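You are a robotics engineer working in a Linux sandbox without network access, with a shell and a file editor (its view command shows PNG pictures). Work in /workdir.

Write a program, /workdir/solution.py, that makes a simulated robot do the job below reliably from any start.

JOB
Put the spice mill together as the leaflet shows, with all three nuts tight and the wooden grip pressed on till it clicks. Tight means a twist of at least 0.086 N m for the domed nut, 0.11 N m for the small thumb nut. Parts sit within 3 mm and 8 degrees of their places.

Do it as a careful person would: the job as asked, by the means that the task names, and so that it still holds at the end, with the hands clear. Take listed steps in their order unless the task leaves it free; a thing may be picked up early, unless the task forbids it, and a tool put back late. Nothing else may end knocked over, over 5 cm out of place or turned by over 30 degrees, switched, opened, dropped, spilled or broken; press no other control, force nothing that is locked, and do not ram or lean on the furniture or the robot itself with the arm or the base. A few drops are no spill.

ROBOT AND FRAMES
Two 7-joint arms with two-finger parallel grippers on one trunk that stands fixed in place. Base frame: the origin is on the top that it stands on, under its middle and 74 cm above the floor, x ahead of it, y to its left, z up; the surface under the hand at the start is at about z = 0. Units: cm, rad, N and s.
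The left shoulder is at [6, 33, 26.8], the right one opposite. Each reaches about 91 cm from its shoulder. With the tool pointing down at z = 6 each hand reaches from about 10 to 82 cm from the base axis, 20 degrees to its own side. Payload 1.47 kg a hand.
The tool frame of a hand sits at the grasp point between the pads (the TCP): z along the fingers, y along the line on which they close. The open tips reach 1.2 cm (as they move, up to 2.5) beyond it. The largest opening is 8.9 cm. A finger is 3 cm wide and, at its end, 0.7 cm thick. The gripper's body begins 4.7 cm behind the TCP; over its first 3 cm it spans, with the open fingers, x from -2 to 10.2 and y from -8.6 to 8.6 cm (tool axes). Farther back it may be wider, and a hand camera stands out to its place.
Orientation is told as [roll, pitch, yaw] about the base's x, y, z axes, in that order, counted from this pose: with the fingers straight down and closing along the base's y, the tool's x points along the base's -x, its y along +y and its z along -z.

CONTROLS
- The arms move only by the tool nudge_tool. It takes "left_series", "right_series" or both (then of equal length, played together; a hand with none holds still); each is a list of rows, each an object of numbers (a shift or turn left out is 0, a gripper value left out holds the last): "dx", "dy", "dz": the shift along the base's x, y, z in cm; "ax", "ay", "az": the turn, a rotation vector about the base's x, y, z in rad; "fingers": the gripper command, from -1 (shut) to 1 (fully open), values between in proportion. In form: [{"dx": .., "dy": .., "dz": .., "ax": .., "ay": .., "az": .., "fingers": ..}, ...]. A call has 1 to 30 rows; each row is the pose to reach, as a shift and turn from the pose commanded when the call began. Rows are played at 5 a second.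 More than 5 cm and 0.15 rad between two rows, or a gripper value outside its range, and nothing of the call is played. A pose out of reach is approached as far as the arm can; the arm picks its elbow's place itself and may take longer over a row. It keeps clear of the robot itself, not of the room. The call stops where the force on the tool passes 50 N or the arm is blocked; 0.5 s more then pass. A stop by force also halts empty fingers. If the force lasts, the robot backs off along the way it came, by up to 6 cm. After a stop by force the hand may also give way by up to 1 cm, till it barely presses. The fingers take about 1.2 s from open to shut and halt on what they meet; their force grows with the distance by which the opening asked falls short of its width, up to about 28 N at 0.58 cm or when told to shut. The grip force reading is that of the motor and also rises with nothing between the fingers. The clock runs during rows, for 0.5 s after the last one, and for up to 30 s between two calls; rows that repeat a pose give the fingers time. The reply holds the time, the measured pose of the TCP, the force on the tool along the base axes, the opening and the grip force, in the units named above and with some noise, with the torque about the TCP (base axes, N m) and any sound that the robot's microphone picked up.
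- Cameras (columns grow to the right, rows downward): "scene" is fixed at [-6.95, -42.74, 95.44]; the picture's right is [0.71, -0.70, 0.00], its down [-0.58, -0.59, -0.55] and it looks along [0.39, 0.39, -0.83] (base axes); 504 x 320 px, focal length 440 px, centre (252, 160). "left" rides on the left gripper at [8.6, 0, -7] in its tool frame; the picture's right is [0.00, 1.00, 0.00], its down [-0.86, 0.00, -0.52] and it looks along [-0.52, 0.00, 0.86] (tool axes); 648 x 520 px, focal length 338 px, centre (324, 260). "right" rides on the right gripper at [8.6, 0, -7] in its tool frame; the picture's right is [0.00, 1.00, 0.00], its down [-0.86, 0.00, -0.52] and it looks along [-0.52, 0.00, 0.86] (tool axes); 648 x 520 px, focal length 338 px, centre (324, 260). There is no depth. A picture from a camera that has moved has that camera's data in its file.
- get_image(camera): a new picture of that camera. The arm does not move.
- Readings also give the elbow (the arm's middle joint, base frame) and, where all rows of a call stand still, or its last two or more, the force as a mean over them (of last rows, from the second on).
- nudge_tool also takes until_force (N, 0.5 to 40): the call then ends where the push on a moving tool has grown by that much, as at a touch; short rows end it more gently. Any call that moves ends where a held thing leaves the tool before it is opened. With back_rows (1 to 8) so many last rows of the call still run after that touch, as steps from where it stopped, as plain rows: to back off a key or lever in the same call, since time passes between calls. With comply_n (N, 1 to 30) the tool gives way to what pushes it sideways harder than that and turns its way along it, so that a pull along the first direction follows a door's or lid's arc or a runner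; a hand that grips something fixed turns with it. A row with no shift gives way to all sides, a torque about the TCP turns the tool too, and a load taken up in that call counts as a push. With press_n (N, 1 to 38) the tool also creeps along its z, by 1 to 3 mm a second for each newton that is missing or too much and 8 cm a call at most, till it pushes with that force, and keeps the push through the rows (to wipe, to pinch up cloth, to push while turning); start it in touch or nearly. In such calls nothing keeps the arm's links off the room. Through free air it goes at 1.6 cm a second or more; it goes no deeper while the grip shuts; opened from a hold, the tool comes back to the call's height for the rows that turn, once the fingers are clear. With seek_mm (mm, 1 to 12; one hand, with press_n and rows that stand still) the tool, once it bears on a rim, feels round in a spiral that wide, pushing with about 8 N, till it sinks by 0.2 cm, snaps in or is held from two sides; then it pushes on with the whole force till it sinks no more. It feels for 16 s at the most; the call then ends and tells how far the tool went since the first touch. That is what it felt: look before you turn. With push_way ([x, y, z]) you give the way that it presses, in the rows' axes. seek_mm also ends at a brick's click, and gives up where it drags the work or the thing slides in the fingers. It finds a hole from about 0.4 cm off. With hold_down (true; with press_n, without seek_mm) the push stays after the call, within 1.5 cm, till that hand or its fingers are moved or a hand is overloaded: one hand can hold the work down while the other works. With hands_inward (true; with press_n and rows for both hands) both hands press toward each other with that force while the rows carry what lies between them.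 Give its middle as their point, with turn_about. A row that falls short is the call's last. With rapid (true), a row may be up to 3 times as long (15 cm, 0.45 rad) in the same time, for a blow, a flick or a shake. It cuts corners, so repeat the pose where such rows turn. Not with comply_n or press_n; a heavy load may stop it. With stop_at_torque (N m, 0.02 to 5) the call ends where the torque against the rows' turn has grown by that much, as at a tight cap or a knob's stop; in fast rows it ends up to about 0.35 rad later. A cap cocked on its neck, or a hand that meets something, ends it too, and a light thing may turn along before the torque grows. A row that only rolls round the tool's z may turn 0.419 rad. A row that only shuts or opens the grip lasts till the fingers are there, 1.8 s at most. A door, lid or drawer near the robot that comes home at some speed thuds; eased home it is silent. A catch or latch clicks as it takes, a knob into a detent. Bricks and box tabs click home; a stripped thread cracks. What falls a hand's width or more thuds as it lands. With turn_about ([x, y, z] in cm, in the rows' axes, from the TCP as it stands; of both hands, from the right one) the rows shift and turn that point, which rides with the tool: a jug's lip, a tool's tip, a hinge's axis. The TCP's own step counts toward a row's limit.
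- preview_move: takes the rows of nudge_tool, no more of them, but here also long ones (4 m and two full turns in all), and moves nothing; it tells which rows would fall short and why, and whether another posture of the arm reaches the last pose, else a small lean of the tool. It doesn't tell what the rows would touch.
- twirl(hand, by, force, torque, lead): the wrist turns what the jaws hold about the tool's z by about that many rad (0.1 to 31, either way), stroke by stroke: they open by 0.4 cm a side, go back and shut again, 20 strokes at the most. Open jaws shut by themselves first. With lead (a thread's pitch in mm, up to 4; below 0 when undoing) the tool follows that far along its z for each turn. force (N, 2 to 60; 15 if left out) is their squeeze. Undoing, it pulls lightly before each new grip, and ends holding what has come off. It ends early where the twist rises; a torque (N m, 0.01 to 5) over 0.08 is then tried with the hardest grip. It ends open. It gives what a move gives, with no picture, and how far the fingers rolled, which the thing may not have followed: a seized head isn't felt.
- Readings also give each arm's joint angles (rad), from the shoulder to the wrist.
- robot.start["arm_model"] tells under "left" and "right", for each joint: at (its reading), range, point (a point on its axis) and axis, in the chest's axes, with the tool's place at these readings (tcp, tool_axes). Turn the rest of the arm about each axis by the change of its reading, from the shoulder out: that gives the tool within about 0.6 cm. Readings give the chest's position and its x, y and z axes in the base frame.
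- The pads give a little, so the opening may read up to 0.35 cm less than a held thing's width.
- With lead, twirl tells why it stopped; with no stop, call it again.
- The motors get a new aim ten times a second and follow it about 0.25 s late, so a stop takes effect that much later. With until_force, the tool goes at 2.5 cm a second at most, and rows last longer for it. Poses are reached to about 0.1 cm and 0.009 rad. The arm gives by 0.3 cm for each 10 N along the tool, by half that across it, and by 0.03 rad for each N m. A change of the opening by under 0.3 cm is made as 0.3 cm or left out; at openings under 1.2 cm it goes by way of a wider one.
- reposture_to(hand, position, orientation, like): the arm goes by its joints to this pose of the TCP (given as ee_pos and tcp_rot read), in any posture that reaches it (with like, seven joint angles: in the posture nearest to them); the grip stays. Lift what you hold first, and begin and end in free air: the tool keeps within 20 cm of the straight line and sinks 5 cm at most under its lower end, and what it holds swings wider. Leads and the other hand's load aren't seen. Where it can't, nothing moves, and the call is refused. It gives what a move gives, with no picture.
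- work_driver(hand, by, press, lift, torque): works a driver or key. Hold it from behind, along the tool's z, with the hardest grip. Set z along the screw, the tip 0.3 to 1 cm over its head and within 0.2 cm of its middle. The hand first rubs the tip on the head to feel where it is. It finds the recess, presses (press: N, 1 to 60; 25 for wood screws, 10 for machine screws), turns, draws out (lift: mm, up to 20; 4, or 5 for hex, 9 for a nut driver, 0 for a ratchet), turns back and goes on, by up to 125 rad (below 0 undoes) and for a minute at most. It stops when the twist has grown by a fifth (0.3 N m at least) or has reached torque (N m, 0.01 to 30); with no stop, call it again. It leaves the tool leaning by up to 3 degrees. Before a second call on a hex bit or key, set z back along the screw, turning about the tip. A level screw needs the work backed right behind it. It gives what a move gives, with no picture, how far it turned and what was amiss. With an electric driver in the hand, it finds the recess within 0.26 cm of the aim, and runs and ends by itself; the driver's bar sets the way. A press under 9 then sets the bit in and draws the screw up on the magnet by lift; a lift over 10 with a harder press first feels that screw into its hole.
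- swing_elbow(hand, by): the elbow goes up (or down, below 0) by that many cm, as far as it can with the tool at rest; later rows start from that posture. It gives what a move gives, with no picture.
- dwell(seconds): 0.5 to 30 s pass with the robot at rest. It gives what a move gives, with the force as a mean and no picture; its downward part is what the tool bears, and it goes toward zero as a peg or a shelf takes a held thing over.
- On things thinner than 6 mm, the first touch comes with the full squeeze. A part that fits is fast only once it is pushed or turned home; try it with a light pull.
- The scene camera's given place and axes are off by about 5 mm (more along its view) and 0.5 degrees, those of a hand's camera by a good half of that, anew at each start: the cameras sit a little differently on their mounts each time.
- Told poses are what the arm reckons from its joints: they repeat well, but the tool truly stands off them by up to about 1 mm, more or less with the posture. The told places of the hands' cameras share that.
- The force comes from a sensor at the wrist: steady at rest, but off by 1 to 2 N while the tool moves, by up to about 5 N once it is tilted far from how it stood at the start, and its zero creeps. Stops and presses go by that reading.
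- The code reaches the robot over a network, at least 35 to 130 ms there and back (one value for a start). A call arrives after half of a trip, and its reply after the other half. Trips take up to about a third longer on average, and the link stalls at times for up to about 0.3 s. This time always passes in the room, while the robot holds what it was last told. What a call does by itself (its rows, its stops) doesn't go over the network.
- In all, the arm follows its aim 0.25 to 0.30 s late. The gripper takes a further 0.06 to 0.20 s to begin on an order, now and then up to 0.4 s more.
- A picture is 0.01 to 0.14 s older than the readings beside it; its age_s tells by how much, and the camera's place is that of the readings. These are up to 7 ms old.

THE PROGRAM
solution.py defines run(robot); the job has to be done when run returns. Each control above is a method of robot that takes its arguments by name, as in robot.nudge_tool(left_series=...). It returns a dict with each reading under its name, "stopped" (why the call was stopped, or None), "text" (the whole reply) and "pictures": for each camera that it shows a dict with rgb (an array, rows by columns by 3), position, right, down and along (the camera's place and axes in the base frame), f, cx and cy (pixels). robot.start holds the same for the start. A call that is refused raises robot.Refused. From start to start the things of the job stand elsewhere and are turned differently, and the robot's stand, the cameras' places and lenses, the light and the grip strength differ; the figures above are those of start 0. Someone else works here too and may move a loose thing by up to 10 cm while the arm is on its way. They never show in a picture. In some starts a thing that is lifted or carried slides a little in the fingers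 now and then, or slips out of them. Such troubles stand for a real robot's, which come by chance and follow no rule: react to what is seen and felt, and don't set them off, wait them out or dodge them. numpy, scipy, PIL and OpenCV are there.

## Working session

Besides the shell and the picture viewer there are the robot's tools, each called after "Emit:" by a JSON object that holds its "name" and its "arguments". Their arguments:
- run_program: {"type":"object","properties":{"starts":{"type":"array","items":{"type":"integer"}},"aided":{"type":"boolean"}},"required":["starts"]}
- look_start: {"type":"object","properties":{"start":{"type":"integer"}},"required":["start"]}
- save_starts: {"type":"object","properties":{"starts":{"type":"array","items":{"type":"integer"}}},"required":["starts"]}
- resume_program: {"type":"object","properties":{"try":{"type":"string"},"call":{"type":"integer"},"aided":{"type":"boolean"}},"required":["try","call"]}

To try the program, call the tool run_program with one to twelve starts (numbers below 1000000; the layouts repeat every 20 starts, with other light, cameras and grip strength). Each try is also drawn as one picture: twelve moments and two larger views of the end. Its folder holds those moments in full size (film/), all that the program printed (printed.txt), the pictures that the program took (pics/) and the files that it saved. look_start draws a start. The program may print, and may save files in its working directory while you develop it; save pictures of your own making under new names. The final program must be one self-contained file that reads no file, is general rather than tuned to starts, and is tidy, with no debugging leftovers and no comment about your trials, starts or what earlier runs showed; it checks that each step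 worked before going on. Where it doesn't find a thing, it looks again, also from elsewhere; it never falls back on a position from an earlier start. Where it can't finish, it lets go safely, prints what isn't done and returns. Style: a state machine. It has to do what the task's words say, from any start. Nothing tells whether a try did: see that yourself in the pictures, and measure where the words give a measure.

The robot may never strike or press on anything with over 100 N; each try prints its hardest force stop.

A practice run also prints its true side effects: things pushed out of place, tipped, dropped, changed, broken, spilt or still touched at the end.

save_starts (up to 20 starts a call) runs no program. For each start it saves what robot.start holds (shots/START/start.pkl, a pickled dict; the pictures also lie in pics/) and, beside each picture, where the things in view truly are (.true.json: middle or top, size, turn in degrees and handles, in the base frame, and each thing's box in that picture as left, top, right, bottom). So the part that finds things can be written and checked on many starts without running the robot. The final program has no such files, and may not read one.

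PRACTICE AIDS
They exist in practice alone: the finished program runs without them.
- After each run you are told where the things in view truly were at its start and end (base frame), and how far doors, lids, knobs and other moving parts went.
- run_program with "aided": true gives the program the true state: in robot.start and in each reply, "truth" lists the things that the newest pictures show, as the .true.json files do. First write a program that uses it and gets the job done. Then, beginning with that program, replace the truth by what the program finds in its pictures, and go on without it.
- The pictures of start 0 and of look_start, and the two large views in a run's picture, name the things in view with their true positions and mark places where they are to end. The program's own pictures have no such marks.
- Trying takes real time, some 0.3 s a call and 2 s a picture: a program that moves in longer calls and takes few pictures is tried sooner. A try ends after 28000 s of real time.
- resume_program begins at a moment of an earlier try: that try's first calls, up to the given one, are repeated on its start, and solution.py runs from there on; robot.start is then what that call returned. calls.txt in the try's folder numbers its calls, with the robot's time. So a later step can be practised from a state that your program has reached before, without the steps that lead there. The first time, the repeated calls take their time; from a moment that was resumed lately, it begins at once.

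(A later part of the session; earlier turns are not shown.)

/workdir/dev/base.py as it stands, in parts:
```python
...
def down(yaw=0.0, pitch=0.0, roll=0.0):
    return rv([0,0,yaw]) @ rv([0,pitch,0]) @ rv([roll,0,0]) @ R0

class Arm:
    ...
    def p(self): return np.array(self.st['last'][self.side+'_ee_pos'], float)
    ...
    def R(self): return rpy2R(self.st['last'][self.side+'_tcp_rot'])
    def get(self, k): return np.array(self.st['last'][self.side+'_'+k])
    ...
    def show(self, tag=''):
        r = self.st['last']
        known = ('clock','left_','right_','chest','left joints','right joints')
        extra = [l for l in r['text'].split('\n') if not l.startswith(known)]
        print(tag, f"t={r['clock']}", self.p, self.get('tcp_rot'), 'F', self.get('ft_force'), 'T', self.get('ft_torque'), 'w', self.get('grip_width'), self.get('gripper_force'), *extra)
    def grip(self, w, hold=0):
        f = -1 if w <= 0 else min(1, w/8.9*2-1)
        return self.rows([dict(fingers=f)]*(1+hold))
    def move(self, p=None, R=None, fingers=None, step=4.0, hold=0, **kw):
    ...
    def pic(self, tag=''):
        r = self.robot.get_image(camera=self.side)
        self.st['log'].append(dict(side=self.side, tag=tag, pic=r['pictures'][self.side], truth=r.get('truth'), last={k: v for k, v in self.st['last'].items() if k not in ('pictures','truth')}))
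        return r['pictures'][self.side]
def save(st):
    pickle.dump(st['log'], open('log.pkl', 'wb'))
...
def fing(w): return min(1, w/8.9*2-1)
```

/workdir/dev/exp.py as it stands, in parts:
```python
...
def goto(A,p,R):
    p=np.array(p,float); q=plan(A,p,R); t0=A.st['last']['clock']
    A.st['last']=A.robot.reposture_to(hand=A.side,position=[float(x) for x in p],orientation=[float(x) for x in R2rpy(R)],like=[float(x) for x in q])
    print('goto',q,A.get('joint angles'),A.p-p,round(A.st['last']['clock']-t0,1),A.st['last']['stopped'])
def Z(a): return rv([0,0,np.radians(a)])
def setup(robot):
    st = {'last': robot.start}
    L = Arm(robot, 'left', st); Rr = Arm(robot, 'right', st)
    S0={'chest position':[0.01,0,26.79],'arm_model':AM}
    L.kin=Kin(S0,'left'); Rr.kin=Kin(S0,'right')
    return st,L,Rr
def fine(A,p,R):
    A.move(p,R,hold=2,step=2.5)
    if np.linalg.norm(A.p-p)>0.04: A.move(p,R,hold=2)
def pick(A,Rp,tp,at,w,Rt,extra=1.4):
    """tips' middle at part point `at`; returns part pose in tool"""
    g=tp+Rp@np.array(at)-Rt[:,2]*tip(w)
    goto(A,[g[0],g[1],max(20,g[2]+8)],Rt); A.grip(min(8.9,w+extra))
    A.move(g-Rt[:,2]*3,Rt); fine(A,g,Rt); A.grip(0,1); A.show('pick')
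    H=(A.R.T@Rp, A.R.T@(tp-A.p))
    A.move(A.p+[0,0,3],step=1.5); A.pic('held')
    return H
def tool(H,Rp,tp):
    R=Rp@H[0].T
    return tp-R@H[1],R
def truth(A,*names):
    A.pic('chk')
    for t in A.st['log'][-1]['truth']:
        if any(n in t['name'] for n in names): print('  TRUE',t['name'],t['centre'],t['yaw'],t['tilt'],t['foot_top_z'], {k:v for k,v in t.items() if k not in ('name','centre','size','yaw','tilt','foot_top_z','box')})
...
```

```bash
cd /workdir; cat solution.py | sed -n '/^def run/,$p'; cat dev/shape.py; cat dev/ba1.py
```

```text
def run(robot):
    st,L,Rr=setup(robot)
    RB,B=Z(2.4),np.array([38.5,3.68,0])
    bp=lambda *v: B+RB@np.array(v)
    A=Rr
    try:
        A.grip(2.8); A.move([38.2,10.5,12.5],down(-0.8),hold=1); A.show('start')
        for k in range(3):
            st['last']=robot.twirl(hand='right',by=(4 if k==0 else 25),force=15,lead=1,torque=0.16); A.show('twirl')
            truth(A,'thumb','box')
            if k and A.p[2]<11.95: break
        A.move(A.p+[0,0,14]); truth(A,'thumb')
        Rp=rv([0.2,0,0]); tp=np.array([33.35,-34.2,0.65])
        H=pick(A,Rp,tp,(0,0,1.6),2.35,Rp@down(-0.6))
        A.move(A.p+[0,0,18]); goto(A,*tool(H,RB,bp(0,0,21))); fine(A,*tool(H,RB,bp(0,0,18.8))); A.pic('before')
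        A.move(*tool(H,RB,bp(0,0,12)),step=0.5,until_force=4); A.show('cover'); print('depth',A.p+A.R@H[1])
        A.grip(3.2); A.move(A.p+[0,0,8]); truth(A,'cover','box')
        H=pick(A,Z(0),np.array([27.56,-20.44,0.8]),(0,0,0.2),2.6,down(-0.6))
        A.move(A.p+[0,0,18]); goto(A,*tool(H,RB,bp(0,0,21))); fine(A,*tool(H,RB,bp(0,0,18.6))); A.pic('before')
        A.move(*tool(H,RB,bp(0,0,14)),step=0.5,until_force=4); A.show('collar'); print('depth',A.p+A.R@H[1])
        A.grip(3.4); A.move(A.p+[0,0,8]); truth(A,'collar','spindle')
        H=pick(A,Z(-1.5),np.array([40.75,-28.23,0.8]),(0.3,0,0.15),2.2,down(np.radians(-1.5)))
        RC=RB@Z(-90)
        A.move(A.p+[0,0,18]); goto(A,*tool(H,RC,bp(0,0,21))); fine(A,*tool(H,RC,bp(0,0,18.6))); A.pic('before')
        A.move(*tool(H,RC,bp(0,0,15)),step=0.4,until_force=3); A.show('crank'); print('depth',A.p+A.R@H[1]); truth(A,'crank','spindle')
    finally:
        save(st)
import numpy as np, cv2
from scipy.spatial.transform import Rotation as Rot

def rv(v): return cv2.Rodrigues(np.asarray(v, float))[0]
def unit(v):
    v = np.asarray(v, float)
    return v / np.maximum(np.linalg.norm(v, axis=-1, keepdims=True), 1e-12)

class Turned:
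    """A solid of revolution: its (r, z) outline runs anticlockwise; its axis is parallel to z or to x."""
    CELL = 0.02
    def __init__(self, outline, at=(0, 0, 0), along_x=False):
        self.o = np.array(outline, float)
        self.at = np.array(at, float)
        self.R = rv([0, np.pi/2, 0]) if along_x else np.eye(3)
        d = np.roll(self.o, -1, 0) - self.o
        self.length = np.linalg.norm(d, axis=1)
        self.normal = unit(np.c_[d[:, 1], -d[:, 0]])
        self.z0 = self.o[:, 1].min() - 2*self.CELL
        size = (self.o.max(0) - [0, self.z0]) / self.CELL + 4
        self.map = np.zeros((int(size[1]), int(size[0])), np.uint8)
        cv2.fillPoly(self.map, [np.round((self.o - [0, self.z0]) / self.CELL * 16).astype(np.int32)], 1, shift=4)
    def inside(self, P):
        P = (P - self.at) @ self.R
        r = np.minimum(np.hypot(P[..., 0], P[..., 1]) / self.CELL + 0.5, self.map.shape[1] - 1).astype(int)
        z = np.clip((P[..., 2] - self.z0) / self.CELL + 0.5, 0, self.map.shape[0] - 1).astype(int)
        return self.map[z, r] > 0
    def edges(self, eye, gap):
        e = (eye - self.at) @ self.R
        rho, phi = np.hypot(e[0], e[1]), np.arctan2(e[1], e[0])
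        out = []
        for i, (r, z) in enumerate(self.o):
            n0, n1 = self.normal[i - 1], self.normal[i]
            if r > 0:
                a = phi + np.linspace(0, 2*np.pi, max(8, int(2*np.pi*r/gap)), endpoint=False)
                f0, f1 = (n[0]*(rho*np.cos(a - phi) - r) + n[1]*(e[2] - z) > 0 for n in (n0, n1))
                convex = n0[0]*n1[1] - n0[1]*n1[0] > 0
                keep = (f0 | f1) if n0 @ n1 < 0.72 else (f0 != f1) & convex
                c, s, m = np.cos(a[keep]), np.sin(a[keep]), unit(n0 + n1)
                out.append(np.c_[r*c, r*s, z + 0*c, -s, c, 0*c, m[0]*c, m[0]*s, m[1] + 0*c, (f0 != f1)[keep]])
            k = (n1[0]*r - n1[1]*(e[2] - z)) / (n1[0]*rho + 1e-9)
            if n1[0] > 0.05 and abs(k) < 1:
                r1, z1 = self.o[(i + 1) % len(self.o)]
                n = max(1, int(round(self.length[i]/gap)))
                t = (np.arange(n) + 0.5) / n
                for a in (phi + np.arccos(k), phi - np.arccos(k)):
                    c, s = np.cos(a), np.sin(a)
                    rest = [-n1[1]*c, -n1[1]*s, n1[0], n1[0]*c, n1[0]*s, n1[1], 1]
                    out.append(np.c_[(r + (r1 - r)*t)*c, (r + (r1 - r)*t)*s, z + (z1 - z)*t, np.tile(rest, (n, 1))])
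        E = np.vstack(out)
        return np.c_[E[:, :3] @ self.R.T + self.at, E[:, 3:6] @ self.R.T, E[:, 6:9] @ self.R.T, E[:, 9]]

class Block:
    def __init__(self, xs, ys, zs):
        self.lo, self.hi = np.array([sorted(xs), sorted(ys), sorted(zs)], float).T
    def inside(self, P):
        return ((P > self.lo) & (P < self.hi)).all(-1)
    def edges(self, eye, gap, hollow=False):
        out = []
        for k in range(3):
            i, j = (k + 1) % 3, (k + 2) % 3
            n = max(1, int(round((self.hi[k] - self.lo[k]) / gap)))
            for si in (-1, 1):
                for sj in (-1, 1):
                    E = np.zeros((n, 10))
                    E[:, k] = self.lo[k] + (self.hi[k] - self.lo[k]) * (np.arange(n) + 0.5) / n
                    E[:, i], E[:, j] = (self.hi if si > 0 else self.lo)[i], (self.hi if sj > 0 else self.lo)[j]
                    fi, fj = si*(eye[i] - E[0, i]) > 0, sj*(eye[j] - E[0, j]) > 0
                    E[:, 3 + k], E[:, 6 + i], E[:, 6 + j], E[:, 9] = 1, si*0.707, sj*0.707, fi != fj
                    if hollow:
                        E[:, 6:9] *= -1
                        E[:, 9] = 0
                    if fi or fj or hollow:
                        out.append(E)
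        return np.vstack(out) if out else np.zeros((0, 10))

class Shape:
    def __init__(self, solids, cuts=(), gap=0.25, reach=4.0):
        self.solids, self.cuts, self.gap = solids, cuts, gap
        self.steps = np.cumsum(np.linspace(0.04, reach/16, 30))
    def inside(self, P):
        hit = np.zeros(P.shape[:-1], bool)
        for s in self.solids: hit |= s.inside(P)
        for s in self.cuts: hit &= ~s.inside(P)
        return hit
    def edges(self, eye):
        E = np.vstack([s.edges(eye, self.gap) for s in self.solids] + [s.edges(eye, self.gap, True) for s in self.cuts])
        P, N = E[:, :3], E[:, 6:9]
        E = E[self.inside(P - 0.06*N) & ~self.inside(P + 0.04*N)]
        P, N = E[:, :3], E[:, 6:9]
        ray = (P + 0.04*N)[:, None] + unit(eye - P)[:, None] * self.steps[:, None]
        return E[~self.inside(ray).any(1)]

class View:
    def __init__(self, pic, cal=np.zeros(6)):
        R = np.array([pic['right'], pic['down'], pic['along']], float).T
        self.eye = np.array(pic['position']) + R @ cal[:3]
        self.R = R @ rv(cal[3:])
        self.f, self.c = pic['f'], np.array([pic['cx'], pic['cy']]) - 0.5
        self.rgb = pic['rgb']
        self.tone = cv2.GaussianBlur(np.sqrt(self.rgb.astype(np.float32) + 6), (0, 0), 0.7)
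    def project(self, P):
        Q = (P - self.eye) @ self.R
        return self.f * Q[..., :2] / np.maximum(Q[..., 2:], 0.1) + self.c
    def ray(self, uv):
        a = (np.asarray(uv, float) - self.c) / self.f
        return np.concatenate([a, np.ones(a.shape[:-1] + (1,))], -1) @ self.R.T
    def on_level(self, uv, z):
        d = self.ray(uv)
        return self.eye + d * (z - self.eye[2]) / d[..., 2:]

def overlay(view, shape, R, t, size=360, margin=1.25, dots=True):
    E = shape.edges((view.eye - t) @ R)
    uv = view.project(E[:, :3] @ R.T + t)
    c = (uv.min(0) + uv.max(0))/2; s = size / ((uv.max(0) - uv.min(0)).max() * margin)
    M = np.array([[-s, 0, size/2 + s*c[0]], [0, -s, size/2 + s*c[1]]])
    im = cv2.warpAffine(view.rgb, M, (size, size), flags=cv2.INTER_CUBIC)[:, :, ::-1].copy()
    if dots:
        for p, e in zip(uv @ M[:, :2].T + M[:, 2], E):
            cv2.circle(im, tuple(np.round(p*16).astype(int)), 16, (0, 255, 0) if e[9] else (255, 0, 255), -1, cv2.LINE_AA, 4)
    return im

def sample(img, uv):
    uv = uv.astype(np.float32)
    return cv2.remap(img, uv[..., 0], uv[..., 1], cv2.INTER_LINEAR, borderMode=cv2.BORDER_REPLICATE)

def outline(shape, view, R, t):
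    E = shape.edges((view.eye - t) @ R)
    P = E[:, :3] @ R.T + t
    uv = view.project(P)
    d = view.project(P + 0.01 * E[:, 3:6] @ R.T) - uv
    ok = (uv > 4).all(1) & (uv < np.array(view.rgb.shape[1::-1]) - 5).all(1)
    size = np.linalg.norm(d, axis=1) * np.linalg.norm(P - view.eye, axis=1) / (0.01*view.f)
    ok &= size > 0.25
    n = unit(d[:, ::-1] * [1, -1])
    n *= np.where(((view.project(P + 0.01 * E[:, 6:9] @ R.T) - uv) * n).sum(1) < 0, -1, 1)[:, None]
    return P[ok], uv[ok], n[ok], E[ok, 9] > 0, np.minimum(size[ok], 1)

def refine(shape, views, R, t, spans=(5, 3, 2, 1.5), stiff=(0.05,)*6):
    R0, t0 = R, t
    for span in spans:
        H, b = np.diag(np.array(stiff, float)**2), np.zeros(6)
        b -= H @ np.r_[t - t0, cv2.Rodrigues(R @ R0.T)[0].ravel()]
        rows = []
        for v in views:
            P, uv, n, rim, size = outline(shape, v, R, t)
            if len(P) < 3: continue
            s = np.arange(-span - 1, span + 1.01, 0.5)
            prof = sample(v.tone, uv[:, None] + n[:, None] * s[:, None])
            g = np.linalg.norm(prof[:, 2:] - prof[:, :-2], axis=2)
            s = s[1:-1]
            peak = (g[:, 1:-1] >= g[:, :-2]) & (g[:, 1:-1] > g[:, 2:])
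            merit = peak * np.sqrt(g[:, 1:-1]) * np.exp(-0.5*(s[1:-1]/(0.8*span))**2)
            k = merit.argmax(1) + 1; i = np.arange(len(k))
            g0, g1, g2 = g[i, k-1], g[i, k], g[i, k+1]
            off = s[k] + 0.25*(g0 - g2)/np.minimum(g0 - 2*g1 + g2, -1e-6)
            w = (merit.max(1) > 0) * size * g1**2/(g1**2 + 0.8**2)
            Q = (P - v.eye) @ v.R
            J = (np.c_[n, -(n*Q[:, :2]).sum(1)/Q[:, 2]] * v.f / Q[:, 2:]) @ v.R.T
            rows.append(np.c_[J, np.cross(P - t, J), np.where(w > 0, off, 0), w])
        if not rows: break
        A = np.vstack(rows); J, r, w0 = A[:, :6], A[:, 6], A[:, 7]
        x = np.zeros(6)
        for c in (1.0, 0.6, 0.35, 0.35):
            w = w0 / (1 + ((r - J @ x)/(c*span))**2)**2
            x = np.linalg.solve(H + (J.T*w) @ J, b + (J.T*w) @ r)
        R, t = rv(x[3:]) @ R, t + x[:3]
    return R, t

def strength(shape, views, R, t):
    out = []
    for v in views:
        P, uv, n, rim, size = outline(shape, v, R, t)
        prof = sample(v.tone, uv[:, None] + n[:, None] * np.array([-0.6, 0.6])[:, None])
        g = np.linalg.norm(prof[:, 1] - prof[:, 0], axis=1)
        out.append((size*g/(g + 3)).sum()/size.sum())
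    return np.mean(out)
import sys; sys.path.insert(0,'dev')
from base import *
from scipy.optimize import least_squares
np.set_printoptions(precision=4)
log=pickle.load(open('runs/006_start0/log.pkl','rb'))
sift=cv2.SIFT_create(3000,enable_precise_upscale=True,contrastThreshold=0.03)
def feats(p):
    g=cv2.cvtColor(p['rgb'],cv2.COLOR_RGB2GRAY)
    k,d=sift.detectAndCompute(g,None)
    s=[i for i,q in enumerate(k) if q.size<8]
    return np.array([q.pt for q in k])[s],d[s]
def cal(pics,intr,sp=0.05,sr=0.001):
    F=[feats(p) for p in pics]; n=len(pics)
    C=np.array([p['position'] for p in pics]); Rc=np.array([np.array([p['right'],p['down'],p['along']]).T for p in pics])
    f=pics[0]['f']
    bf=cv2.BFMatcher()
    M=[]
    for i in range(len(pics)):
        for j in range(i+1,len(pics)):
            for m,q in bf.knnMatch(F[i][1],F[j][1],k=2):
                if m.distance<0.6*q.distance: M.append((i,j,*F[i][0][m.queryIdx],*F[j][0][m.trainIdx]))
    M=np.array(M); I=M[:,0].astype(int); J=M[:,1].astype(int)
    def res(x,M,I,J):
        e=x[10:].reshape(n,6)
        Rr=Rc@rv(x[3:6])@rv(e[:,3:]); Cc=C+Rc@x[:3]+e[:,:3]
        def ray(uv,I):
            a=(uv-[324+x[8],260+x[9]])/(f*(1+x[6])); a=a*(1+x[7]*(a**2).sum(1,keepdims=True))
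            d=np.einsum('nij,nj->ni',Rr[I],np.c_[a,np.ones(len(a))]); return d/np.linalg.norm(d,axis=1,keepdims=True)
        a,b=ray(M[:,2:4],I),ray(M[:,4:6],J); t=Cc[J]-Cc[I]
        na,nb=np.cross(t,a),np.cross(t,b)
        return f*(na*b).sum(1)/np.sqrt((na**2).sum(1)+(nb**2).sum(1))
    x=np.zeros(10+6*n); x[8:10]=-0.5
    k=np.abs(res(x,M,I,J))<8; M,I,J=M[k],I[k],J[k]
    free=list(range(6))+intr+list(range(10,len(x)))
    def full(z): y=x.copy(); y[free]=z; return y
    for sc in (2,0.7,0.3,0.3):
        w=1/np.sqrt(1+(res(x,M,I,J)/sc)**2)/0.25
        s=least_squares(lambda z:np.r_[w*res(full(z),M,I,J),(full(z)[10:].reshape(n,6)/np.r_[[sp]*3,[sr]*3]).ravel()],x[free]); x=full(s.x)
    r=res(x,M,I,J)
    cov=np.linalg.inv(s.jac.T@s.jac)
    print(len(M),x[:10],'mad',np.median(np.abs(r))); print('   sd',np.sqrt(np.diag(cov))[:6+len(intr)])
    if not intr: print(x[10:].reshape(n,6))
    return x
for h,sl in (('left',slice(0,8)),('right',slice(8,16))):
    pics=[e['pic'] for e in log[sl]]
    for intr in ([],[6,7,8,9]): cal(pics,intr)
```

View /workdir/start0/pics/000_scene.png

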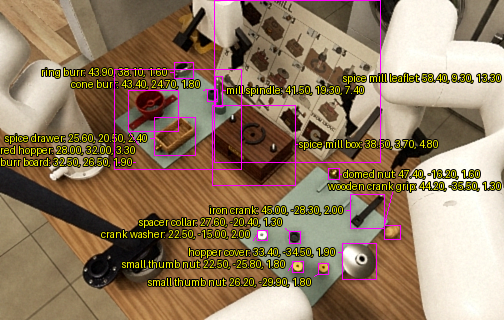

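```bash
cd /workdir; ls runs/004_start0/pics runs/011_start0 runs/011_start0/pics; tail -n 30 runs/011_start0/printed.txt | cut -c1-400; sed -n '100,135p' runs/011_start0/calls.txt | cut -c1-200
```

```text
runs/004_start0/pics:
000_left.json
000_left.png
000_right.json
000_right.png
000_scene.json
000_scene.png
005_left.json
005_left.png
007_left.json
007_left.png
009_left.json
009_left.png
011_left.json
011_left.png
014_left.json
014_left.png
016_left.json
016_left.png
018_left.json
018_left.png
020_left.json
020_left.png
023_left.json
023_left.png
025_left.json
025_left.png
027_left.json
027_left.png
029_left.json
029_left.png

runs/011_start0:
calls.txt
film
film.png
log.pkl
pics
printed.txt
solution.py

runs/011_start0/pics:
103_left.json
103_left.png
111_left.json
111_left.png
121_left.json
121_left.png
131_right.json
131_right.png
139_right.json
139_right.png
148_right.json
148_right.png
STOP t=114.1 [37.79  3.66 10.84] [ 0.   -0.4  -0.03] F [-0.8 -0.1  0.8] T [ 0.   -0.1   0.05] w 4.81 27.5 stopped in row 2 (left hand): the force on the tool changed by as much as was asked; the commanded pose now lies on the row's line, as far along as the tool got
ring t=114.1 [37.79  3.66 10.84] [ 0.   -0.4  -0.03] F [-0.8 -0.1  0.8] T [ 0.   -0.1   0.05] w 4.81 27.5 stopped in row 2 (left hand): the force on the tool changed by as much as was asked; the commanded pose now lies on the row's line, as far along as the tool got
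  TRUE spice mill box [38.5, 3.7, 4.8] -88.0 0 [0.0, 9.5] {}
  TRUE cone burr [38.4, 3.7, 8.2] 63.0 0 [7.2, 9.2] {}
  TRUE ring burr [38.4, 3.7, 8.2] 90.0 0 [7.2, 9.2] {}
goto [ 0.06 -0.94 -0.01  2.84 -0.01  1.24 -1.51] [ 0.08 -0.94 -0.04  2.84 -0.03  1.24 -1.5 ] [-0.05  0.06 -0.03] 1.8 None
pick t=125.6 [28.02 31.94  6.65] [-0.01  0.    1.57] F [-1.2 -0.1 -0.3] T [ 0.03 -0.12  0.01] w 7.8 27.2
goto [ 0.73 -0.13  0.    2.09  0.01  1.17 -2.37] [ 0.62 -0.13  0.1   2.09  0.02  1.17 -2.38] [ 0.05 -0.08 -0.02] 1.8 None
STOP t=136.8 [38.49  3.59 13.93] [ 0.   -0.    0.04] F [-0.4 -0.2 -1.3] T [ 0.03 -0.05  0.01] w 7.8 27.5 stopped in row 16 (left hand): the force on the tool changed by as much as was asked; the commanded pose now lies on the row's line, as far along as the tool got
hopper t=136.8 [38.49  3.59 13.93] [ 0.   -0.    0.04] F [-0.4 -0.2 -1.3] T [ 0.03 -0.05  0.01] w 7.8 27.5 stopped in row 16 (left hand): the force on the tool changed by as much as was asked; the commanded pose now lies on the row's line, as far along as the tool got
depth [38.53  3.62  8.08]
  TRUE spice mill box [38.5, 3.7, 4.8] -88.0 0 [0.0, 9.5] {}
  TRUE red hopper [38.5, 3.6, 10.5] -88.0 0 [8.0, 13.0] {}
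  TRUE hopper cover [33.4, -34.5, 1.9] 5.0 11 [-0.2, 4.1] {}
goto [ 0.22 -0.86 -0.2   2.5  -0.15  1.49 -2.54] [ 0.21 -0.87 -0.19  2.51 -0.14  1.49 -2.55] [-0.03  0.04  0.03] 1.9 None
goto [ 0.15 -1.02 -0.    2.87 -0.    1.29 -1.42] [ 0.15 -1.02  0.01  2.87  0.    1.29 -1.42] [-0.01 -0.02 -0.06] 2.1 None
pick t=150.9 [ 26.28 -30.02   4.49] [-0.    0.   -1.57] F [ 0.3 -0.2  0.1] T [0.01 0.03 0.  ] w 2.15 28.2
goto [ 0.83  0.24  0.11  1.72 -0.02  1.19 -1.58] [ 0.81  0.24  0.13  1.72 -0.03  1.19 -1.58] [ 0.04  0.07 -0.02] 2.2 None
STOP t=160.3 [38.31 10.49 13.  ] [-0.01  0.   -0.61] F [-0.7 -0.3 -0.2] T [ 0.04 -0.04  0.  ] w 2.15 27.8 stopped in row 6 (right hand): the force on the tool changed by as much as was asked; the commanded pose now lies on the row's line, as far along as the tool got
nut t=160.3 [38.31 10.49 13.  ] [-0.01  0.   -0.61] F [-0.7 -0.3 -0.2] T [ 0.04 -0.04  0.  ] w 2.15 27.8 stopped in row 6 (right hand): the force on the tool changed by as much as was asked; the commanded pose now lies on the row's line, as far along as the tool got
depth [38.2  10.46  9.31]
turn t=162.1 [38.15 10.47 12.67] [-0.01 -0.   -2.54] F [-3.8 -2.6  3. ] T [0.01 0.07 0.02] w 2.12 27.9
  TRUE small thumb nut [38.2, 10.6, 10.0] 20.0 0 [9.0, 11.0] {}
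back t=166.1 [38.33 10.43 12.52] [-0.    0.   -0.61] F [-0.2 -0.7  0.3] T [0.   0.   0.03] w 2.2 27.6
turn t=167.7 [38.1  10.42 12.5 ] [-0.   -0.01 -2.53] F [-4.3 -3.   1.9] T [-0.05  0.12  0.03] w 2.2 28.1
back t=171.6 [38.34 10.43 12.5 ] [-0.    0.   -0.61] F [-1.3 -2.1  0. ] T [ 0.01 -0.02  0.01] w 2.2 28.0
turn t=173.2 [38.08 10.42 12.49] [-0.01 -0.   -2.53] F [-4.3 -3.4  2.5] T [-0.04  0.12  0.02] w 2.2 27.4
back t=177.0 [38.28 10.47 12.5 ] [-0.   -0.   -0.61] F [-0.9 -1.6  0.3] T [0.   0.02 0.01] w 2.12 27.8
turn t=178.7 [38.12 10.47 12.49] [-0.01 -0.   -2.53] F [-5.1 -3.8  3.9] T [-0.1   0.07  0.02] w 2.12 28.1
  TRUE small thumb nut [38.2, 10.6, 9.9] 49.0 0 [8.9, 10.9] {}
100 146.7 s nudge_tool
101 148.1 s nudge_tool
102 149.3 s nudge_tool
103 150.9 s nudge_tool
104 152.0 s nudge_tool
105 152.0 s get_image
106 153.3 s nudge_tool
107 155.5 s reposture_to
108 157.4 s nudge_tool
109 158.6 s nudge_tool
110 160.3 s nudge_tool
111 162.1 s nudge_tool
112 162.2 s get_image
113 166.1 s nudge_tool
114 167.7 s nudge_tool
115 171.6 s nudge_tool
116 173.2 s nudge_tool
117 177.0 s nudge_tool
118 178.7 s nudge_tool
119 178.8 s get_image
```

```bash
cd /workdir; cat dev/mont.py; python3 -c "
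import cv2,glob,sys
sys.path.insert(0,'dev')
fs=sorted(glob.glob('runs/004_start0/pics/0[0-9][0-9]_left.png'))[1:]
ims=[cv2.resize(cv2.imread(f),None,fx=.6,fy=.6,interpolation=cv2.INTER_AREA) for f in fs]
import numpy as np
rows=[np.hstack(ims[i:i+4]) for i in range(0,12,4)]
cv2.imwrite('m1.png',np.vstack(rows))
"
```

```text
import cv2,numpy as np,sys
def mont(ims,cols,out,labels=None):
    h=max(i.shape[0] for i in ims); w=max(i.shape[1] for i in ims)
    rows=(len(ims)+cols-1)//cols
    M=np.zeros((rows*h,cols*w,3),np.uint8)
    for k,i in enumerate(ims):
        y,x=(k//cols)*h,(k%cols)*w
        M[y:y+i.shape[0],x:x+i.shape[1]]=i
        if labels: cv2.putText(M,str(labels[k]),(x+3,y+14),0,0.5,(0,255,255),1)
    cv2.imwrite(out,M)
```

View /workdir/m1.png

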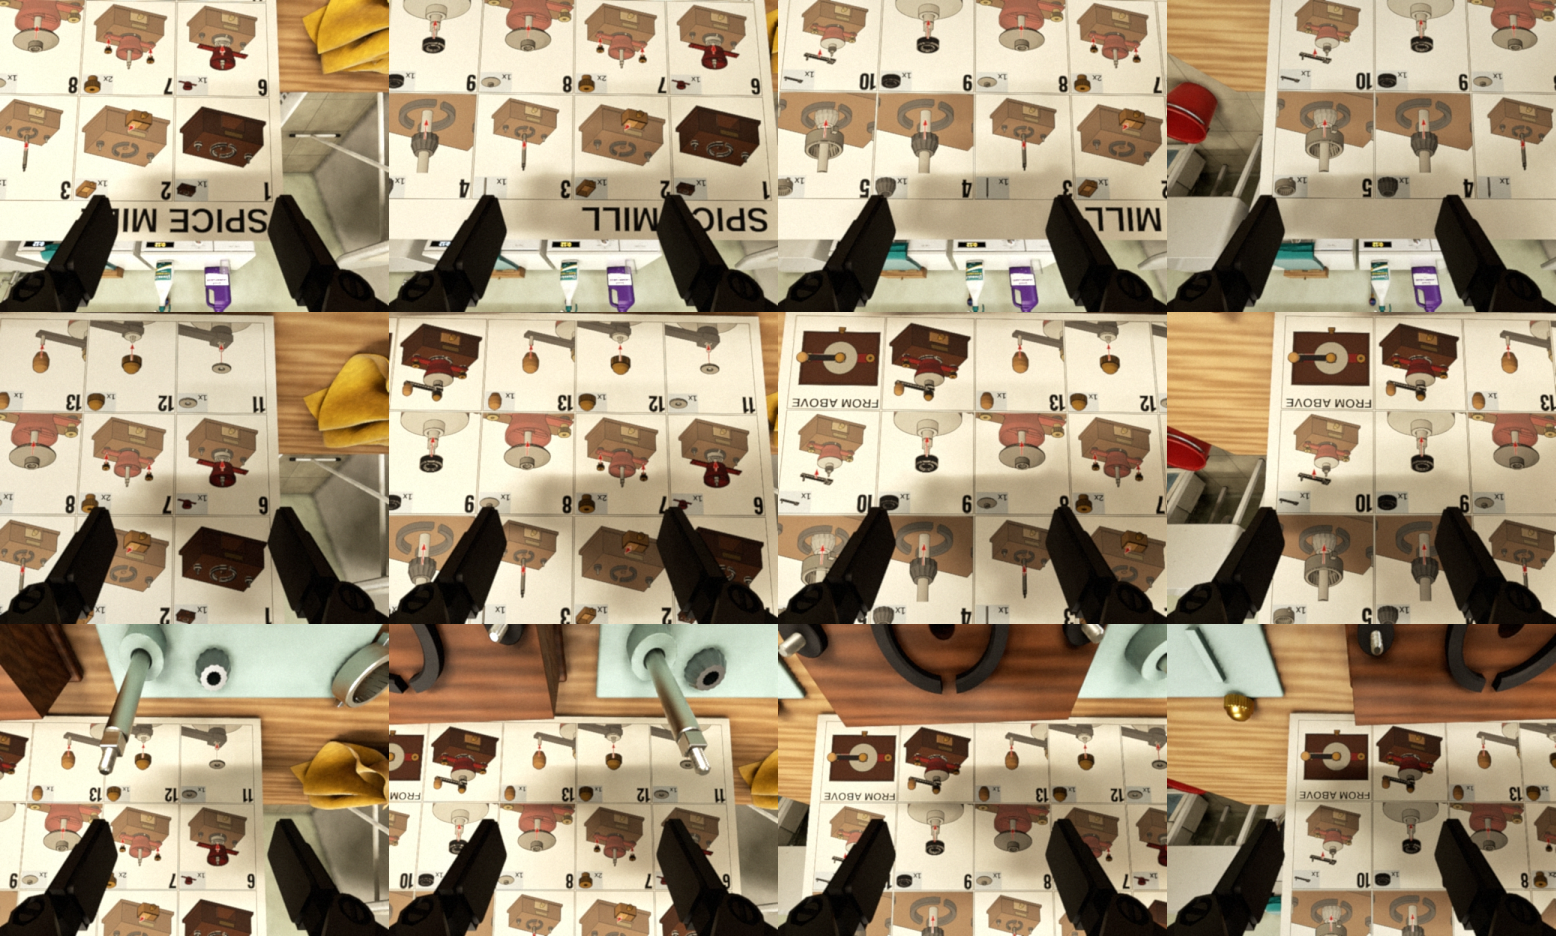

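```bash
cd /workdir; cat > dev/run_a.py <<'EOF'
def T(A,name):
    A.pic('chk')
    L=[t for t in A.st['log'][-1]['truth'] if name in t['name']]
    return L
def strokes(A,c,y0,y1,n,torque,w=2.9,pitch=0.1):
    """from the gripping pose at yaw y1: n strokes about centre c"""
    rows=[]; p=A.p; yaw=A.get('tcp_rot')[2]
    yaw=y1+(yaw-y1+np.pi)%(2*np.pi)-np.pi
    m=int(np.ceil(abs(y1-y0)/0.41)); z=c[2]
    def row(a,f,dz=0): rows.append(dict(dx=c[0]-p[0],dy=c[1]-p[1],dz=z-p[2]+dz,az=a-yaw,fingers=f))
    a=yaw
    for k in range(n):
        row(a-0.004,fing(w)); row(a,fing(w))
        mm=int(np.ceil(abs(a-y0)/0.41))
        for i in range(1,mm+1): row(a+(y0-a)*i/mm,fing(w))
        row(y0+0.004,-1); row(y0,-1)
        for i in range(1,m+1):
            z-=pitch*abs(y1-y0)/m/6.283; row(y0+(y1-y0)*i/m,-1)
        a=y1
    r=A.rows(rows,stop_at_torque=torque); c[2]=z
    return r
def screw(A,c,y0,y1,name,per=2,w=2.9):
    for k in range(22):
        r=strokes(A,c,y0,y1,per,0.07,w); A.show('stroke')
        F=A.get('ft_force'); c[:2]+=0.008*F[:2]
        if k%3==0 or r['stopped']: truth(A,name,'box','spindle')
        if r['stopped'] and abs(A.get('ft_torque')[2])>0.05: break
def tighten(A,n=12):
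    for k in range(n):
        A.rows([dict(az=-0.03),dict(az=-0.06),dict(az=-0.06),dict(az=-0.06)]); A.show('tight')
        if abs(A.get('ft_torque')[2])>0.2: break
def run(robot):
    st,L,Rr=setup(robot)
    RB,B=Z(2.4),np.array([38.5,3.68,0])
    bp=lambda *v: B+RB@np.array(v)
    A=Rr
    try:
        c=np.array([38.2,10.47,12.5])
        screw(A,c,-0.6,-2.5,'thumb'); tighten(A); truth(A,'thumb','box','hopper')
        A.grip(3.0); A.move(A.p+[0,0,14]); truth(A,'thumb','box','spindle')
        goto(A,[22.5,-25.8,20],down(-1.57)); t=[t for t in T(A,'thumb') if t['centre'][1]<-10][0]; print(t)
        H=pick(A,Z(0),np.array([*t['centre'][:2],0.8]),(0,0,1.2),2.15,down(-1.57))
        A.move(A.p+[0,0,18]); goto(A,bp(0,-6.8,26),down(2.6))
        t=T(A,'mill box')[0]; print(t); B[:2]=t['centre'][:2]; RB=Z(t['yaw']+90.3)
        Rn=down(2.6)@H[0]
        fine(A,*tool(H,Rn,bp(0,-6.8,10.2))); A.move(*tool(H,Rn,bp(0,-6.8,8.8)),step=0.3,until_force=3); A.show('nut'); print('depth',A.p+A.R@H[1])
        A.rows([dict(az=-0.33*i) for i in range(1,6)],press_n=3); A.show('turn'); truth(A,'thumb')
        c=A.p
        screw(A,c,2.6,0.95,'thumb'); tighten(A); truth(A,'thumb','box','hopper')
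        A.grip(3.0); A.move(A.p+[0,0,14]); truth(A,'thumb','box','spindle')
    finally:
        save(st)
EOF
cat dev/base.py dev/exp.py dev/run_a.py > solution.py
```

```text
(no output)
```

Emit:
{"name": "resume_program", "arguments": {"try": "011_start0", "call": 118, "aided": true}}

```text
start 0: the program ran to its end; ended at 384 s after 79 calls; force stops 0; side effects: none; picture: runs/013_start0/film.png
truly, at the start (base frame, cm): spice mill box middle [38.5, 3.7, 4.8], turned -88.0 degrees; spice drawer middle [25.6, 20.5, 2.4], turned -90.0 degrees; mill spindle middle [41.5, 19.3, 7.4], turned -90.0 degrees; cone burr middle [43.4, 24.7, 1.8], turned 61.0 degrees; ring burr middle [43.9, 38.1, 1.6], turned 84.0 degrees; red hopper middle [28.0, 32.0, 3.3], turned 0.0 degrees; hopper cover middle [33.4, -34.5, 1.9], turned 5.0 degrees; spacer collar middle [27.6, -20.4, 1.3], turned 171.0 degrees; iron crank middle [45.0, -28.3, 2.0], turned -2.0 degrees; crank washer middle [22.5, -15.0, 2.0], turned -90.0 degrees; small thumb nut middle [22.5, -25.8, 1.8], turned -90.0 degrees; small thumb nut middle [26.2, -29.9, 1.8], turned 74.0 degrees; domed nut middle [47.4, -16.2, 1.6], turned -80.0 degrees; wooden crank grip middle [44.2, -35.5, 1.3], turned -98.0 degrees; spice mill leaflet middle [58.4, 9.3, 13.3], turned -91.0 degrees; burr board middle [32.5, 26.5, 1.9], turned -90.0 degrees
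truly, at the end (base frame, cm): spice mill box middle [38.4, 3.8, 4.8], turned -87.0 degrees; spice drawer middle [36.3, 3.6, 2.8], turned -87.0 degrees; mill spindle middle [38.3, 3.7, 11.5], turned -88.0 degrees; cone burr middle [38.4, 3.8, 8.2], turned 63.0 degrees; ring burr middle [38.3, 3.8, 8.2], turned 91.0 degrees; red hopper middle [38.4, 3.7, 10.5], turned -87.0 degrees; hopper cover middle [33.4, -34.5, 1.9], turned 5.0 degrees; crank washer middle [22.5, -15.0, 2.0], turned -90.0 degrees; small thumb nut middle [38.6, -3.0, 9.5], turned 31.0 degrees; small thumb nut middle [38.0, 10.5, 9.5], turned 58.0 degrees; domed nut middle [47.4, -16.2, 1.6], turned -80.0 degrees; wooden crank grip middle [44.2, -35.5, 1.3], turned -98.0 degrees; spice mill leaflet middle [58.4, 9.3, 13.3], turned -91.0 degrees; burr board middle [32.5, 26.5, 1.9], turned -90.0 degrees; crank board middle [32.5, -22.5, 1.3], turned -90.0 degrees; yellow napkin middle [59.1, 47.2, 2.1], its own corners [[64.1, 57.1, 0.6], [58.9, 49.1, 0.1], [58.2, 37.3, 0.1], [59.7, 49.0, 6.4]], 17% lying open
0 [8.5, 10.5] {}
stroke t=361.5 [38.58 -3.12 12.18] [ 0.   -0.    0.94] F [ 0.4 -0.4  0.5] T [0.06 0.06 0.01] w 2.87 0.0 stopped in row 4 (right hand): the torque grew by the amount asked; the commanded pose is now the measured one
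  TRUE spice mill box [38.4, 3.8, 4.8] -87.0 0 [0.0, 9.5] {}
  TRUE small thumb nut [38.6, -3.0, 9.5] 30.0 0 [8.5, 10.5] {}
stroke t=364.2 [38.63 -3.09 12.15] [ 0.   -0.01  2.59] F [ 0.4 -0.1  0.6] T [-0.03  0.05 -0.11] w 2.12 28.2 stopped in row 11 (right hand): the torque grew by the amount asked; the commanded pose is now the measured one
  TRUE spice mill box [38.4, 3.8, 4.8] -87.0 0 [0.0, 9.5] {}
  TRUE mill spindle [38.3, 3.7, 11.5] -88.0 0 [4.9, 18.2] {}
  TRUE small thumb nut [38.6, -3.0, 9.5] 42.0 0 [8.5, 10.5] {}
tight t=365.7 [38.61 -3.08 12.15] [ 0.   -0.01  2.54] F [ 0.1 -0.3  0.2] T [0.14 0.03 0.1 ] w 2.12 28.0
tight t=367.1 [38.62 -3.08 12.15] [ 0.   -0.01  2.48] F [ 0.2 -0.2  0.4] T [0.02 0.06 0.17] w 2.15 27.8
tight t=368.6 [38.61 -3.08 12.15] [ 0.   -0.    2.42] F [ 0.1 -0.1  0.3] T [0.02 0.03 0.17] w 2.15 27.8
tight t=370.0 [38.6  -3.07 12.15] [ 0.   -0.    2.36] F [-0.2 -0.6  0.4] T [0.09 0.06 0.16] w 2.15 27.7
tight t=371.4 [38.59 -3.06 12.15] [ 0.  -0.   2.3] F [-0.9 -0.8  0.7] T [ 0.13 -0.06  0.13] w 2.15 27.9
tight t=372.8 [38.58 -3.05 12.15] [ 0.   -0.    2.23] F [ 0.2 -0.6  0.5] T [0.08 0.06 0.16] w 2.2 27.8
tight t=374.2 [38.6  -3.04 12.16] [ 0.   -0.    2.18] F [-1.  -1.1  2. ] T [-0.01  0.09  0.15] w 2.2 27.5
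tight t=375.7 [38.63 -3.08 12.16] [ 0.   -0.01  2.11] F [-0.6 -1.3  1.1] T [0.09 0.02 0.13] w 2.2 27.5
tight t=377.1 [38.62 -3.07 12.16] [ 0.   -0.01  2.05] F [1.  0.  0.4] T [0.1  0.02 0.13] w 2.2 27.5
tight t=378.6 [38.62 -3.07 12.16] [ 0.   -0.01  2.  ] F [-0.4 -0.9  1.3] T [0.04 0.04 0.08] w 2.15 28.3
tight t=380.0 [38.62 -3.06 12.16] [ 0.   -0.01  1.93] F [ 0.2 -0.6  0.9] T [0.05 0.04 0.04] w 2.15 27.5
tight t=381.4 [38.61 -3.05 12.16] [ 0.   -0.01  1.88] F [ 0.  -0.3  0.4] T [ 0.12 -0.01  0.09] w 2.12 28.2
  TRUE spice mill box [38.4, 3.8, 4.8] -87.0 0 [0.0, 9.5] {}
  TRUE red hopper [38.4, 3.7, 10.5] -87.0 0 [8.0, 13.0] {}
  TRUE hopper cover [33.4, -34.5, 1.9] 5.0 11 [-0.2, 4.1] {}
  TRUE small thumb nut [38.6, -3.0, 9.5] 31.0 0 [8.5, 10.5] {}
  TRUE spice mill box [38.4, 3.8, 4.8] -87.0 0 [0.0, 9.5] {}
  TRUE mill spindle [38.3, 3.7, 11.5] -88.0 0 [4.9, 18.2] {}
  TRUE small thumb nut [38.6, -3.0, 9.5] 31.0 0 [8.5, 10.5] {}
  TRUE small thumb nut [38.0, 10.5, 9.5] 58.0 0 [8.5, 10.5] {}
```

```bash
cd /workdir; cut -c1-210 runs/013_start0/printed.txt | grep -v 'mill box\|mill spindle'
```

```text
stroke t=185.4 [38.1  10.46 12.36] [-0.01 -0.01 -2.49] F [-5.5 -2.5  2.9] T [-0.1   0.11  0.02] w 2.15 28.1
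  TRUE small thumb nut [38.2, 10.6, 9.8] -161.0 0 [8.8, 10.8] {}
stroke t=191.7 [38.15 10.49 12.39] [-0.01 -0.   -2.51] F [-4.3 -1.6  1.7] T [-0.07  0.17  0.01] w 2.15 27.9
stroke t=198.3 [38.11 10.46 12.36] [-0.   -0.01 -2.5 ] F [-4.8 -1.7  2.3] T [-0.03  0.13  0.03] w 2.2 28.3
stroke t=205.0 [38.1  10.42 12.23] [-0.  -0.  -2.5] F [-4.5 -1.5  2.3] T [-0.04  0.04  0.02] w 2.15 27.5
  TRUE small thumb nut [38.3, 10.6, 9.7] -90.0 0 [8.7, 10.7] {}
stroke t=211.7 [38.11 10.42 12.26] [-0.01 -0.   -2.49] F [-3.   0.7  0.9] T [0.04 0.09 0.03] w 2.15 28.4
stroke t=218.3 [38.16 10.5  12.17] [-0.   0.  -2.5] F [-2.1  2.5  2.7] T [-0.01 -0.02  0.03] w 2.15 28.0
stroke t=224.5 [38.05 10.46 12.1 ] [-0.01  0.   -2.5 ] F [-2.   2.7  2.2] T [-0.08  0.    0.02] w 2.2 28.0
  TRUE small thumb nut [38.1, 10.6, 9.6] 10.0 0 [8.6, 10.6] {}
stroke t=231.2 [37.95 10.44 11.94] [-0.   0.  -2.5] F [-1.5  2.   0. ] T [ 0.01 -0.01  0.02] w 2.2 27.9
stroke t=237.5 [37.94 10.45 11.91] [-0.   -0.   -2.49] F [-3.8  1.   0.9] T [0.07 0.1  0.24] w 2.15 28.3
stroke t=243.2 [38.15 10.4  11.96] [ 0.   0.  -0.6] F [0.4 0.4 0.3] T [ 0.1   0.04 -0.15] w 2.2 27.7 stopped in row 24 (right hand): the torque grew by the amount asked; the commanded pose is now the measured o
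  TRUE small thumb nut [38.0, 10.6, 9.5] 58.0 0 [8.5, 10.5] {}
tight t=244.7 [38.14 10.4  11.95] [ 0.    0.   -0.65] F [ 0.  -0.4  0.4] T [0.02 0.02 0.09] w 2.2 27.6
tight t=246.1 [38.11 10.41 11.95] [ 0.    0.   -0.72] F [-0.9 -1.1  1.1] T [0.02 0.1  0.01] w 2.15 28.3
tight t=247.8 [38.12 10.39 11.95] [ 0.    0.   -0.78] F [-0.2 -0.8  0.8] T [-0.04  0.07  0.07] w 2.15 27.9
tight t=249.2 [38.13 10.37 11.95] [-0.    0.   -0.84] F [ 0.4 -0.7  0.5] T [0.04 0.07 0.19] w 2.12 27.8
tight t=250.6 [38.11 10.38 11.95] [-0.    0.   -0.89] F [-0.1  0.   0. ] T [ 0.07 -0.05  0.23] w 2.15 27.6
  TRUE red hopper [38.4, 3.7, 10.5] -87.0 0 [8.0, 13.0] {}
  TRUE hopper cover [33.4, -34.5, 1.9] 5.0 11 [-0.2, 4.1] {}
  TRUE small thumb nut [38.0, 10.6, 9.5] 58.0 0 [8.5, 10.5] {}
  TRUE small thumb nut [22.5, -25.8, 1.8] -90.0 0 [0.8, 2.8] {}
  TRUE small thumb nut [38.0, 10.6, 9.5] 58.0 0 [8.5, 10.5] {}
goto [ 0.43 -1.16 -0.01  2.91 -0.01  1.38 -1.15] [ 0.42 -1.16 -0.01  2.92 -0.01  1.38 -1.15] [-0.03 -0.06 -0.1 ] 2.5 None
{'name': 'small thumb nut', 'centre': [22.5, -25.8, 1.8], 'size': [2.2, 2.2, 2.0], 'yaw': -90.0, 'tilt': 0, 'foot_top_z': [0.8, 2.8]}
goto [ 0.43 -1.16 -0.01  2.91 -0.01  1.38 -1.15] [ 0.42 -1.16 -0.01  2.91 -0.01  1.39 -1.15] [-0.02 -0.04 -0.03] 0.9 None
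pick t=264.2 [ 22.49 -25.82   4.49] [-0.   -0.01 -1.57] F [ 0.1 -0.4  0.2] T [0.03 0.04 0.  ] w 2.2 27.9
goto [ 0.91 -0.11 -0.16  2.07 -0.02  1.18  1.3 ] [ 0.88 -0.11 -0.14  2.07 -0.01  1.18  1.29] [ 0.03 -0.03 -0.05] 2.7 None
STOP t=274.4 [38.75 -2.97 13.1 ] [ 0.  -0.   2.6] F [ 0.  -0.3  0.7] T [-0.01  0.06  0.  ] w 2.2 27.7 stopped in row 4 (right hand): the force on the tool changed by as much as was asked; the commanded pose now
nut t=274.4 [38.75 -2.97 13.1 ] [ 0.  -0.   2.6] F [ 0.  -0.3  0.7] T [-0.01  0.06  0.  ] w 2.2 27.7 stopped in row 4 (right hand): the force on the tool changed by as much as was asked; the commanded pose now 
depth [38.76 -3.    9.41]
turn t=276.1 [38.72 -2.93 12.89] [-0.   -0.    0.95] F [-0.6 -1.9  0. ] T [ 0.04  0.1  -0.01] w 2.2 27.8
  TRUE small thumb nut [38.7, -2.9, 10.2] 54.0 3 [9.2, 11.3] {}
stroke t=282.6 [38.64 -3.1  12.85] [0.01 0.01 0.96] F [-3.2 -4.   2.7] T [-0.06  0.17  0.02] w 2.15 27.6
  TRUE small thumb nut [38.6, -3.0, 9.9] -135.0 0 [8.9, 10.9] {}
stroke t=288.7 [38.68 -3.02 12.69] [0.01 0.01 0.95] F [-2.7 -6.3  2. ] T [-0.05  0.16  0.02] w 2.2 28.1
stroke t=295.3 [38.67 -3.   12.75] [0.   0.01 0.95] F [-0.8 -4.7  0.6] T [0.04 0.14 0.02] w 2.15 27.8
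stroke t=301.9 [38.65 -3.04 12.73] [0.01 0.   0.95] F [-0.9 -3.8  0.6] T [-0.02  0.14  0.03] w 2.15 28.2
  TRUE small thumb nut [38.6, -3.0, 9.8] 46.0 0 [8.8, 10.8] {}
stroke t=308.6 [38.66 -3.03 12.61] [0.01 0.   0.95] F [-2.2 -3.2  0.6] T [-0.01  0.15  0.01] w 2.12 28.2
stroke t=314.9 [38.63 -3.08 12.61] [0.01 0.   0.95] F [-3.5 -4.3  3.2] T [-0.02  0.15  0.03] w 2.15 28.3
stroke t=321.9 [38.65 -3.05 12.52] [0.   0.   0.94] F [-1.9 -1.9  0.4] T [0.05 0.04 0.03] w 2.15 28.1
  TRUE small thumb nut [38.6, -3.0, 9.7] -145.0 0 [8.7, 10.7] {}
stroke t=329.1 [38.62 -3.08 12.54] [ 0.   -0.01  0.95] F [-1.6  1.4  0.2] T [0.03 0.06 0.02] w 2.2 27.6
stroke t=335.3 [38.6  -3.15 12.37] [ 0.   -0.01  0.95] F [-1.5  1.8  0.5] T [0.02 0.08 0.02] w 2.2 28.1
stroke t=341.5 [38.61 -3.12 12.38] [-0.    0.    0.95] F [-0.5  0.   0.6] T [ 0.13  0.01 -0.01] w 2.2 28.3
  TRUE small thumb nut [38.6, -3.0, 9.6] 22.0 0 [8.6, 10.6] {}
stroke t=347.8 [38.63 -3.1  12.33] [ 0.   -0.01  0.94] F [1.8 2.2 1.8] T [ 0.12 -0.08  0.01] w 2.2 27.9
stroke t=354.3 [38.54 -3.18 12.26] [ 0.   -0.    0.96] F [ 0.5 -0.5  0.6] T [0.13 0.07 0.18] w 2.12 28.0
stroke t=360.3 [38.58 -3.1  12.16] [ 0.   -0.01  0.95] F [ 0.  -0.6  0.6] T [ 0.11 -0.02  0.13] w 2.2 27.9
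  TRUE small thumb nut [38.6, -3.0, 9.5] 30.0 0 [8.5, 10.5] {}
stroke t=361.5 [38.58 -3.12 12.18] [ 0.   -0.    0.94] F [ 0.4 -0.4  0.5] T [0.06 0.06 0.01] w 2.87 0.0 stopped in row 4 (right hand): the torque grew by the amount asked; the commanded pose is now the measured
  TRUE small thumb nut [38.6, -3.0, 9.5] 30.0 0 [8.5, 10.5] {}
stroke t=364.2 [38.63 -3.09 12.15] [ 0.   -0.01  2.59] F [ 0.4 -0.1  0.6] T [-0.03  0.05 -0.11] w 2.12 28.2 stopped in row 11 (right hand): the torque grew by the amount asked; the commanded pose is now the mea
  TRUE small thumb nut [38.6, -3.0, 9.5] 42.0 0 [8.5, 10.5] {}
tight t=365.7 [38.61 -3.08 12.15] [ 0.   -0.01  2.54] F [ 0.1 -0.3  0.2] T [0.14 0.03 0.1 ] w 2.12 28.0
tight t=367.1 [38.62 -3.08 12.15] [ 0.   -0.01  2.48] F [ 0.2 -0.2  0.4] T [0.02 0.06 0.17] w 2.15 27.8
tight t=368.6 [38.61 -3.08 12.15] [ 0.   -0.    2.42] F [ 0.1 -0.1  0.3] T [0.02 0.03 0.17] w 2.15 27.8
tight t=370.0 [38.6  -3.07 12.15] [ 0.   -0.    2.36] F [-0.2 -0.6  0.4] T [0.09 0.06 0.16] w 2.15 27.7
tight t=371.4 [38.59 -3.06 12.15] [ 0.  -0.   2.3] F [-0.9 -0.8  0.7] T [ 0.13 -0.06  0.13] w 2.15 27.9
tight t=372.8 [38.58 -3.05 12.15] [ 0.   -0.    2.23] F [ 0.2 -0.6  0.5] T [0.08 0.06 0.16] w 2.2 27.8
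tight t=374.2 [38.6  -3.04 12.16] [ 0.   -0.    2.18] F [-1.  -1.1  2. ] T [-0.01  0.09  0.15] w 2.2 27.5
tight t=375.7 [38.63 -3.08 12.16] [ 0.   -0.01  2.11] F [-0.6 -1.3  1.1] T [0.09 0.02 0.13] w 2.2 27.5
tight t=377.1 [38.62 -3.07 12.16] [ 0.   -0.01  2.05] F [1.  0.  0.4] T [0.1  0.02 0.13] w 2.2 27.5
tight t=378.6 [38.62 -3.07 12.16] [ 0.   -0.01  2.  ] F [-0.4 -0.9  1.3] T [0.04 0.04 0.08] w 2.15 28.3
tight t=380.0 [38.62 -3.06 12.16] [ 0.   -0.01  1.93] F [ 0.2 -0.6  0.9] T [0.05 0.04 0.04] w 2.15 27.5
tight t=381.4 [38.61 -3.05 12.16] [ 0.   -0.01  1.88] F [ 0.  -0.3  0.4] T [ 0.12 -0.01  0.09] w 2.12 28.2
  TRUE red hopper [38.4, 3.7, 10.5] -87.0 0 [8.0, 13.0] {}
  TRUE hopper cover [33.4, -34.5, 1.9] 5.0 11 [-0.2, 4.1] {}
  TRUE small thumb nut [38.6, -3.0, 9.5] 31.0 0 [8.5, 10.5] {}
  TRUE small thumb nut [38.6, -3.0, 9.5] 31.0 0 [8.5, 10.5] {}
  TRUE small thumb nut [38.0, 10.5, 9.5] 58.0 0 [8.5, 10.5] {}
```

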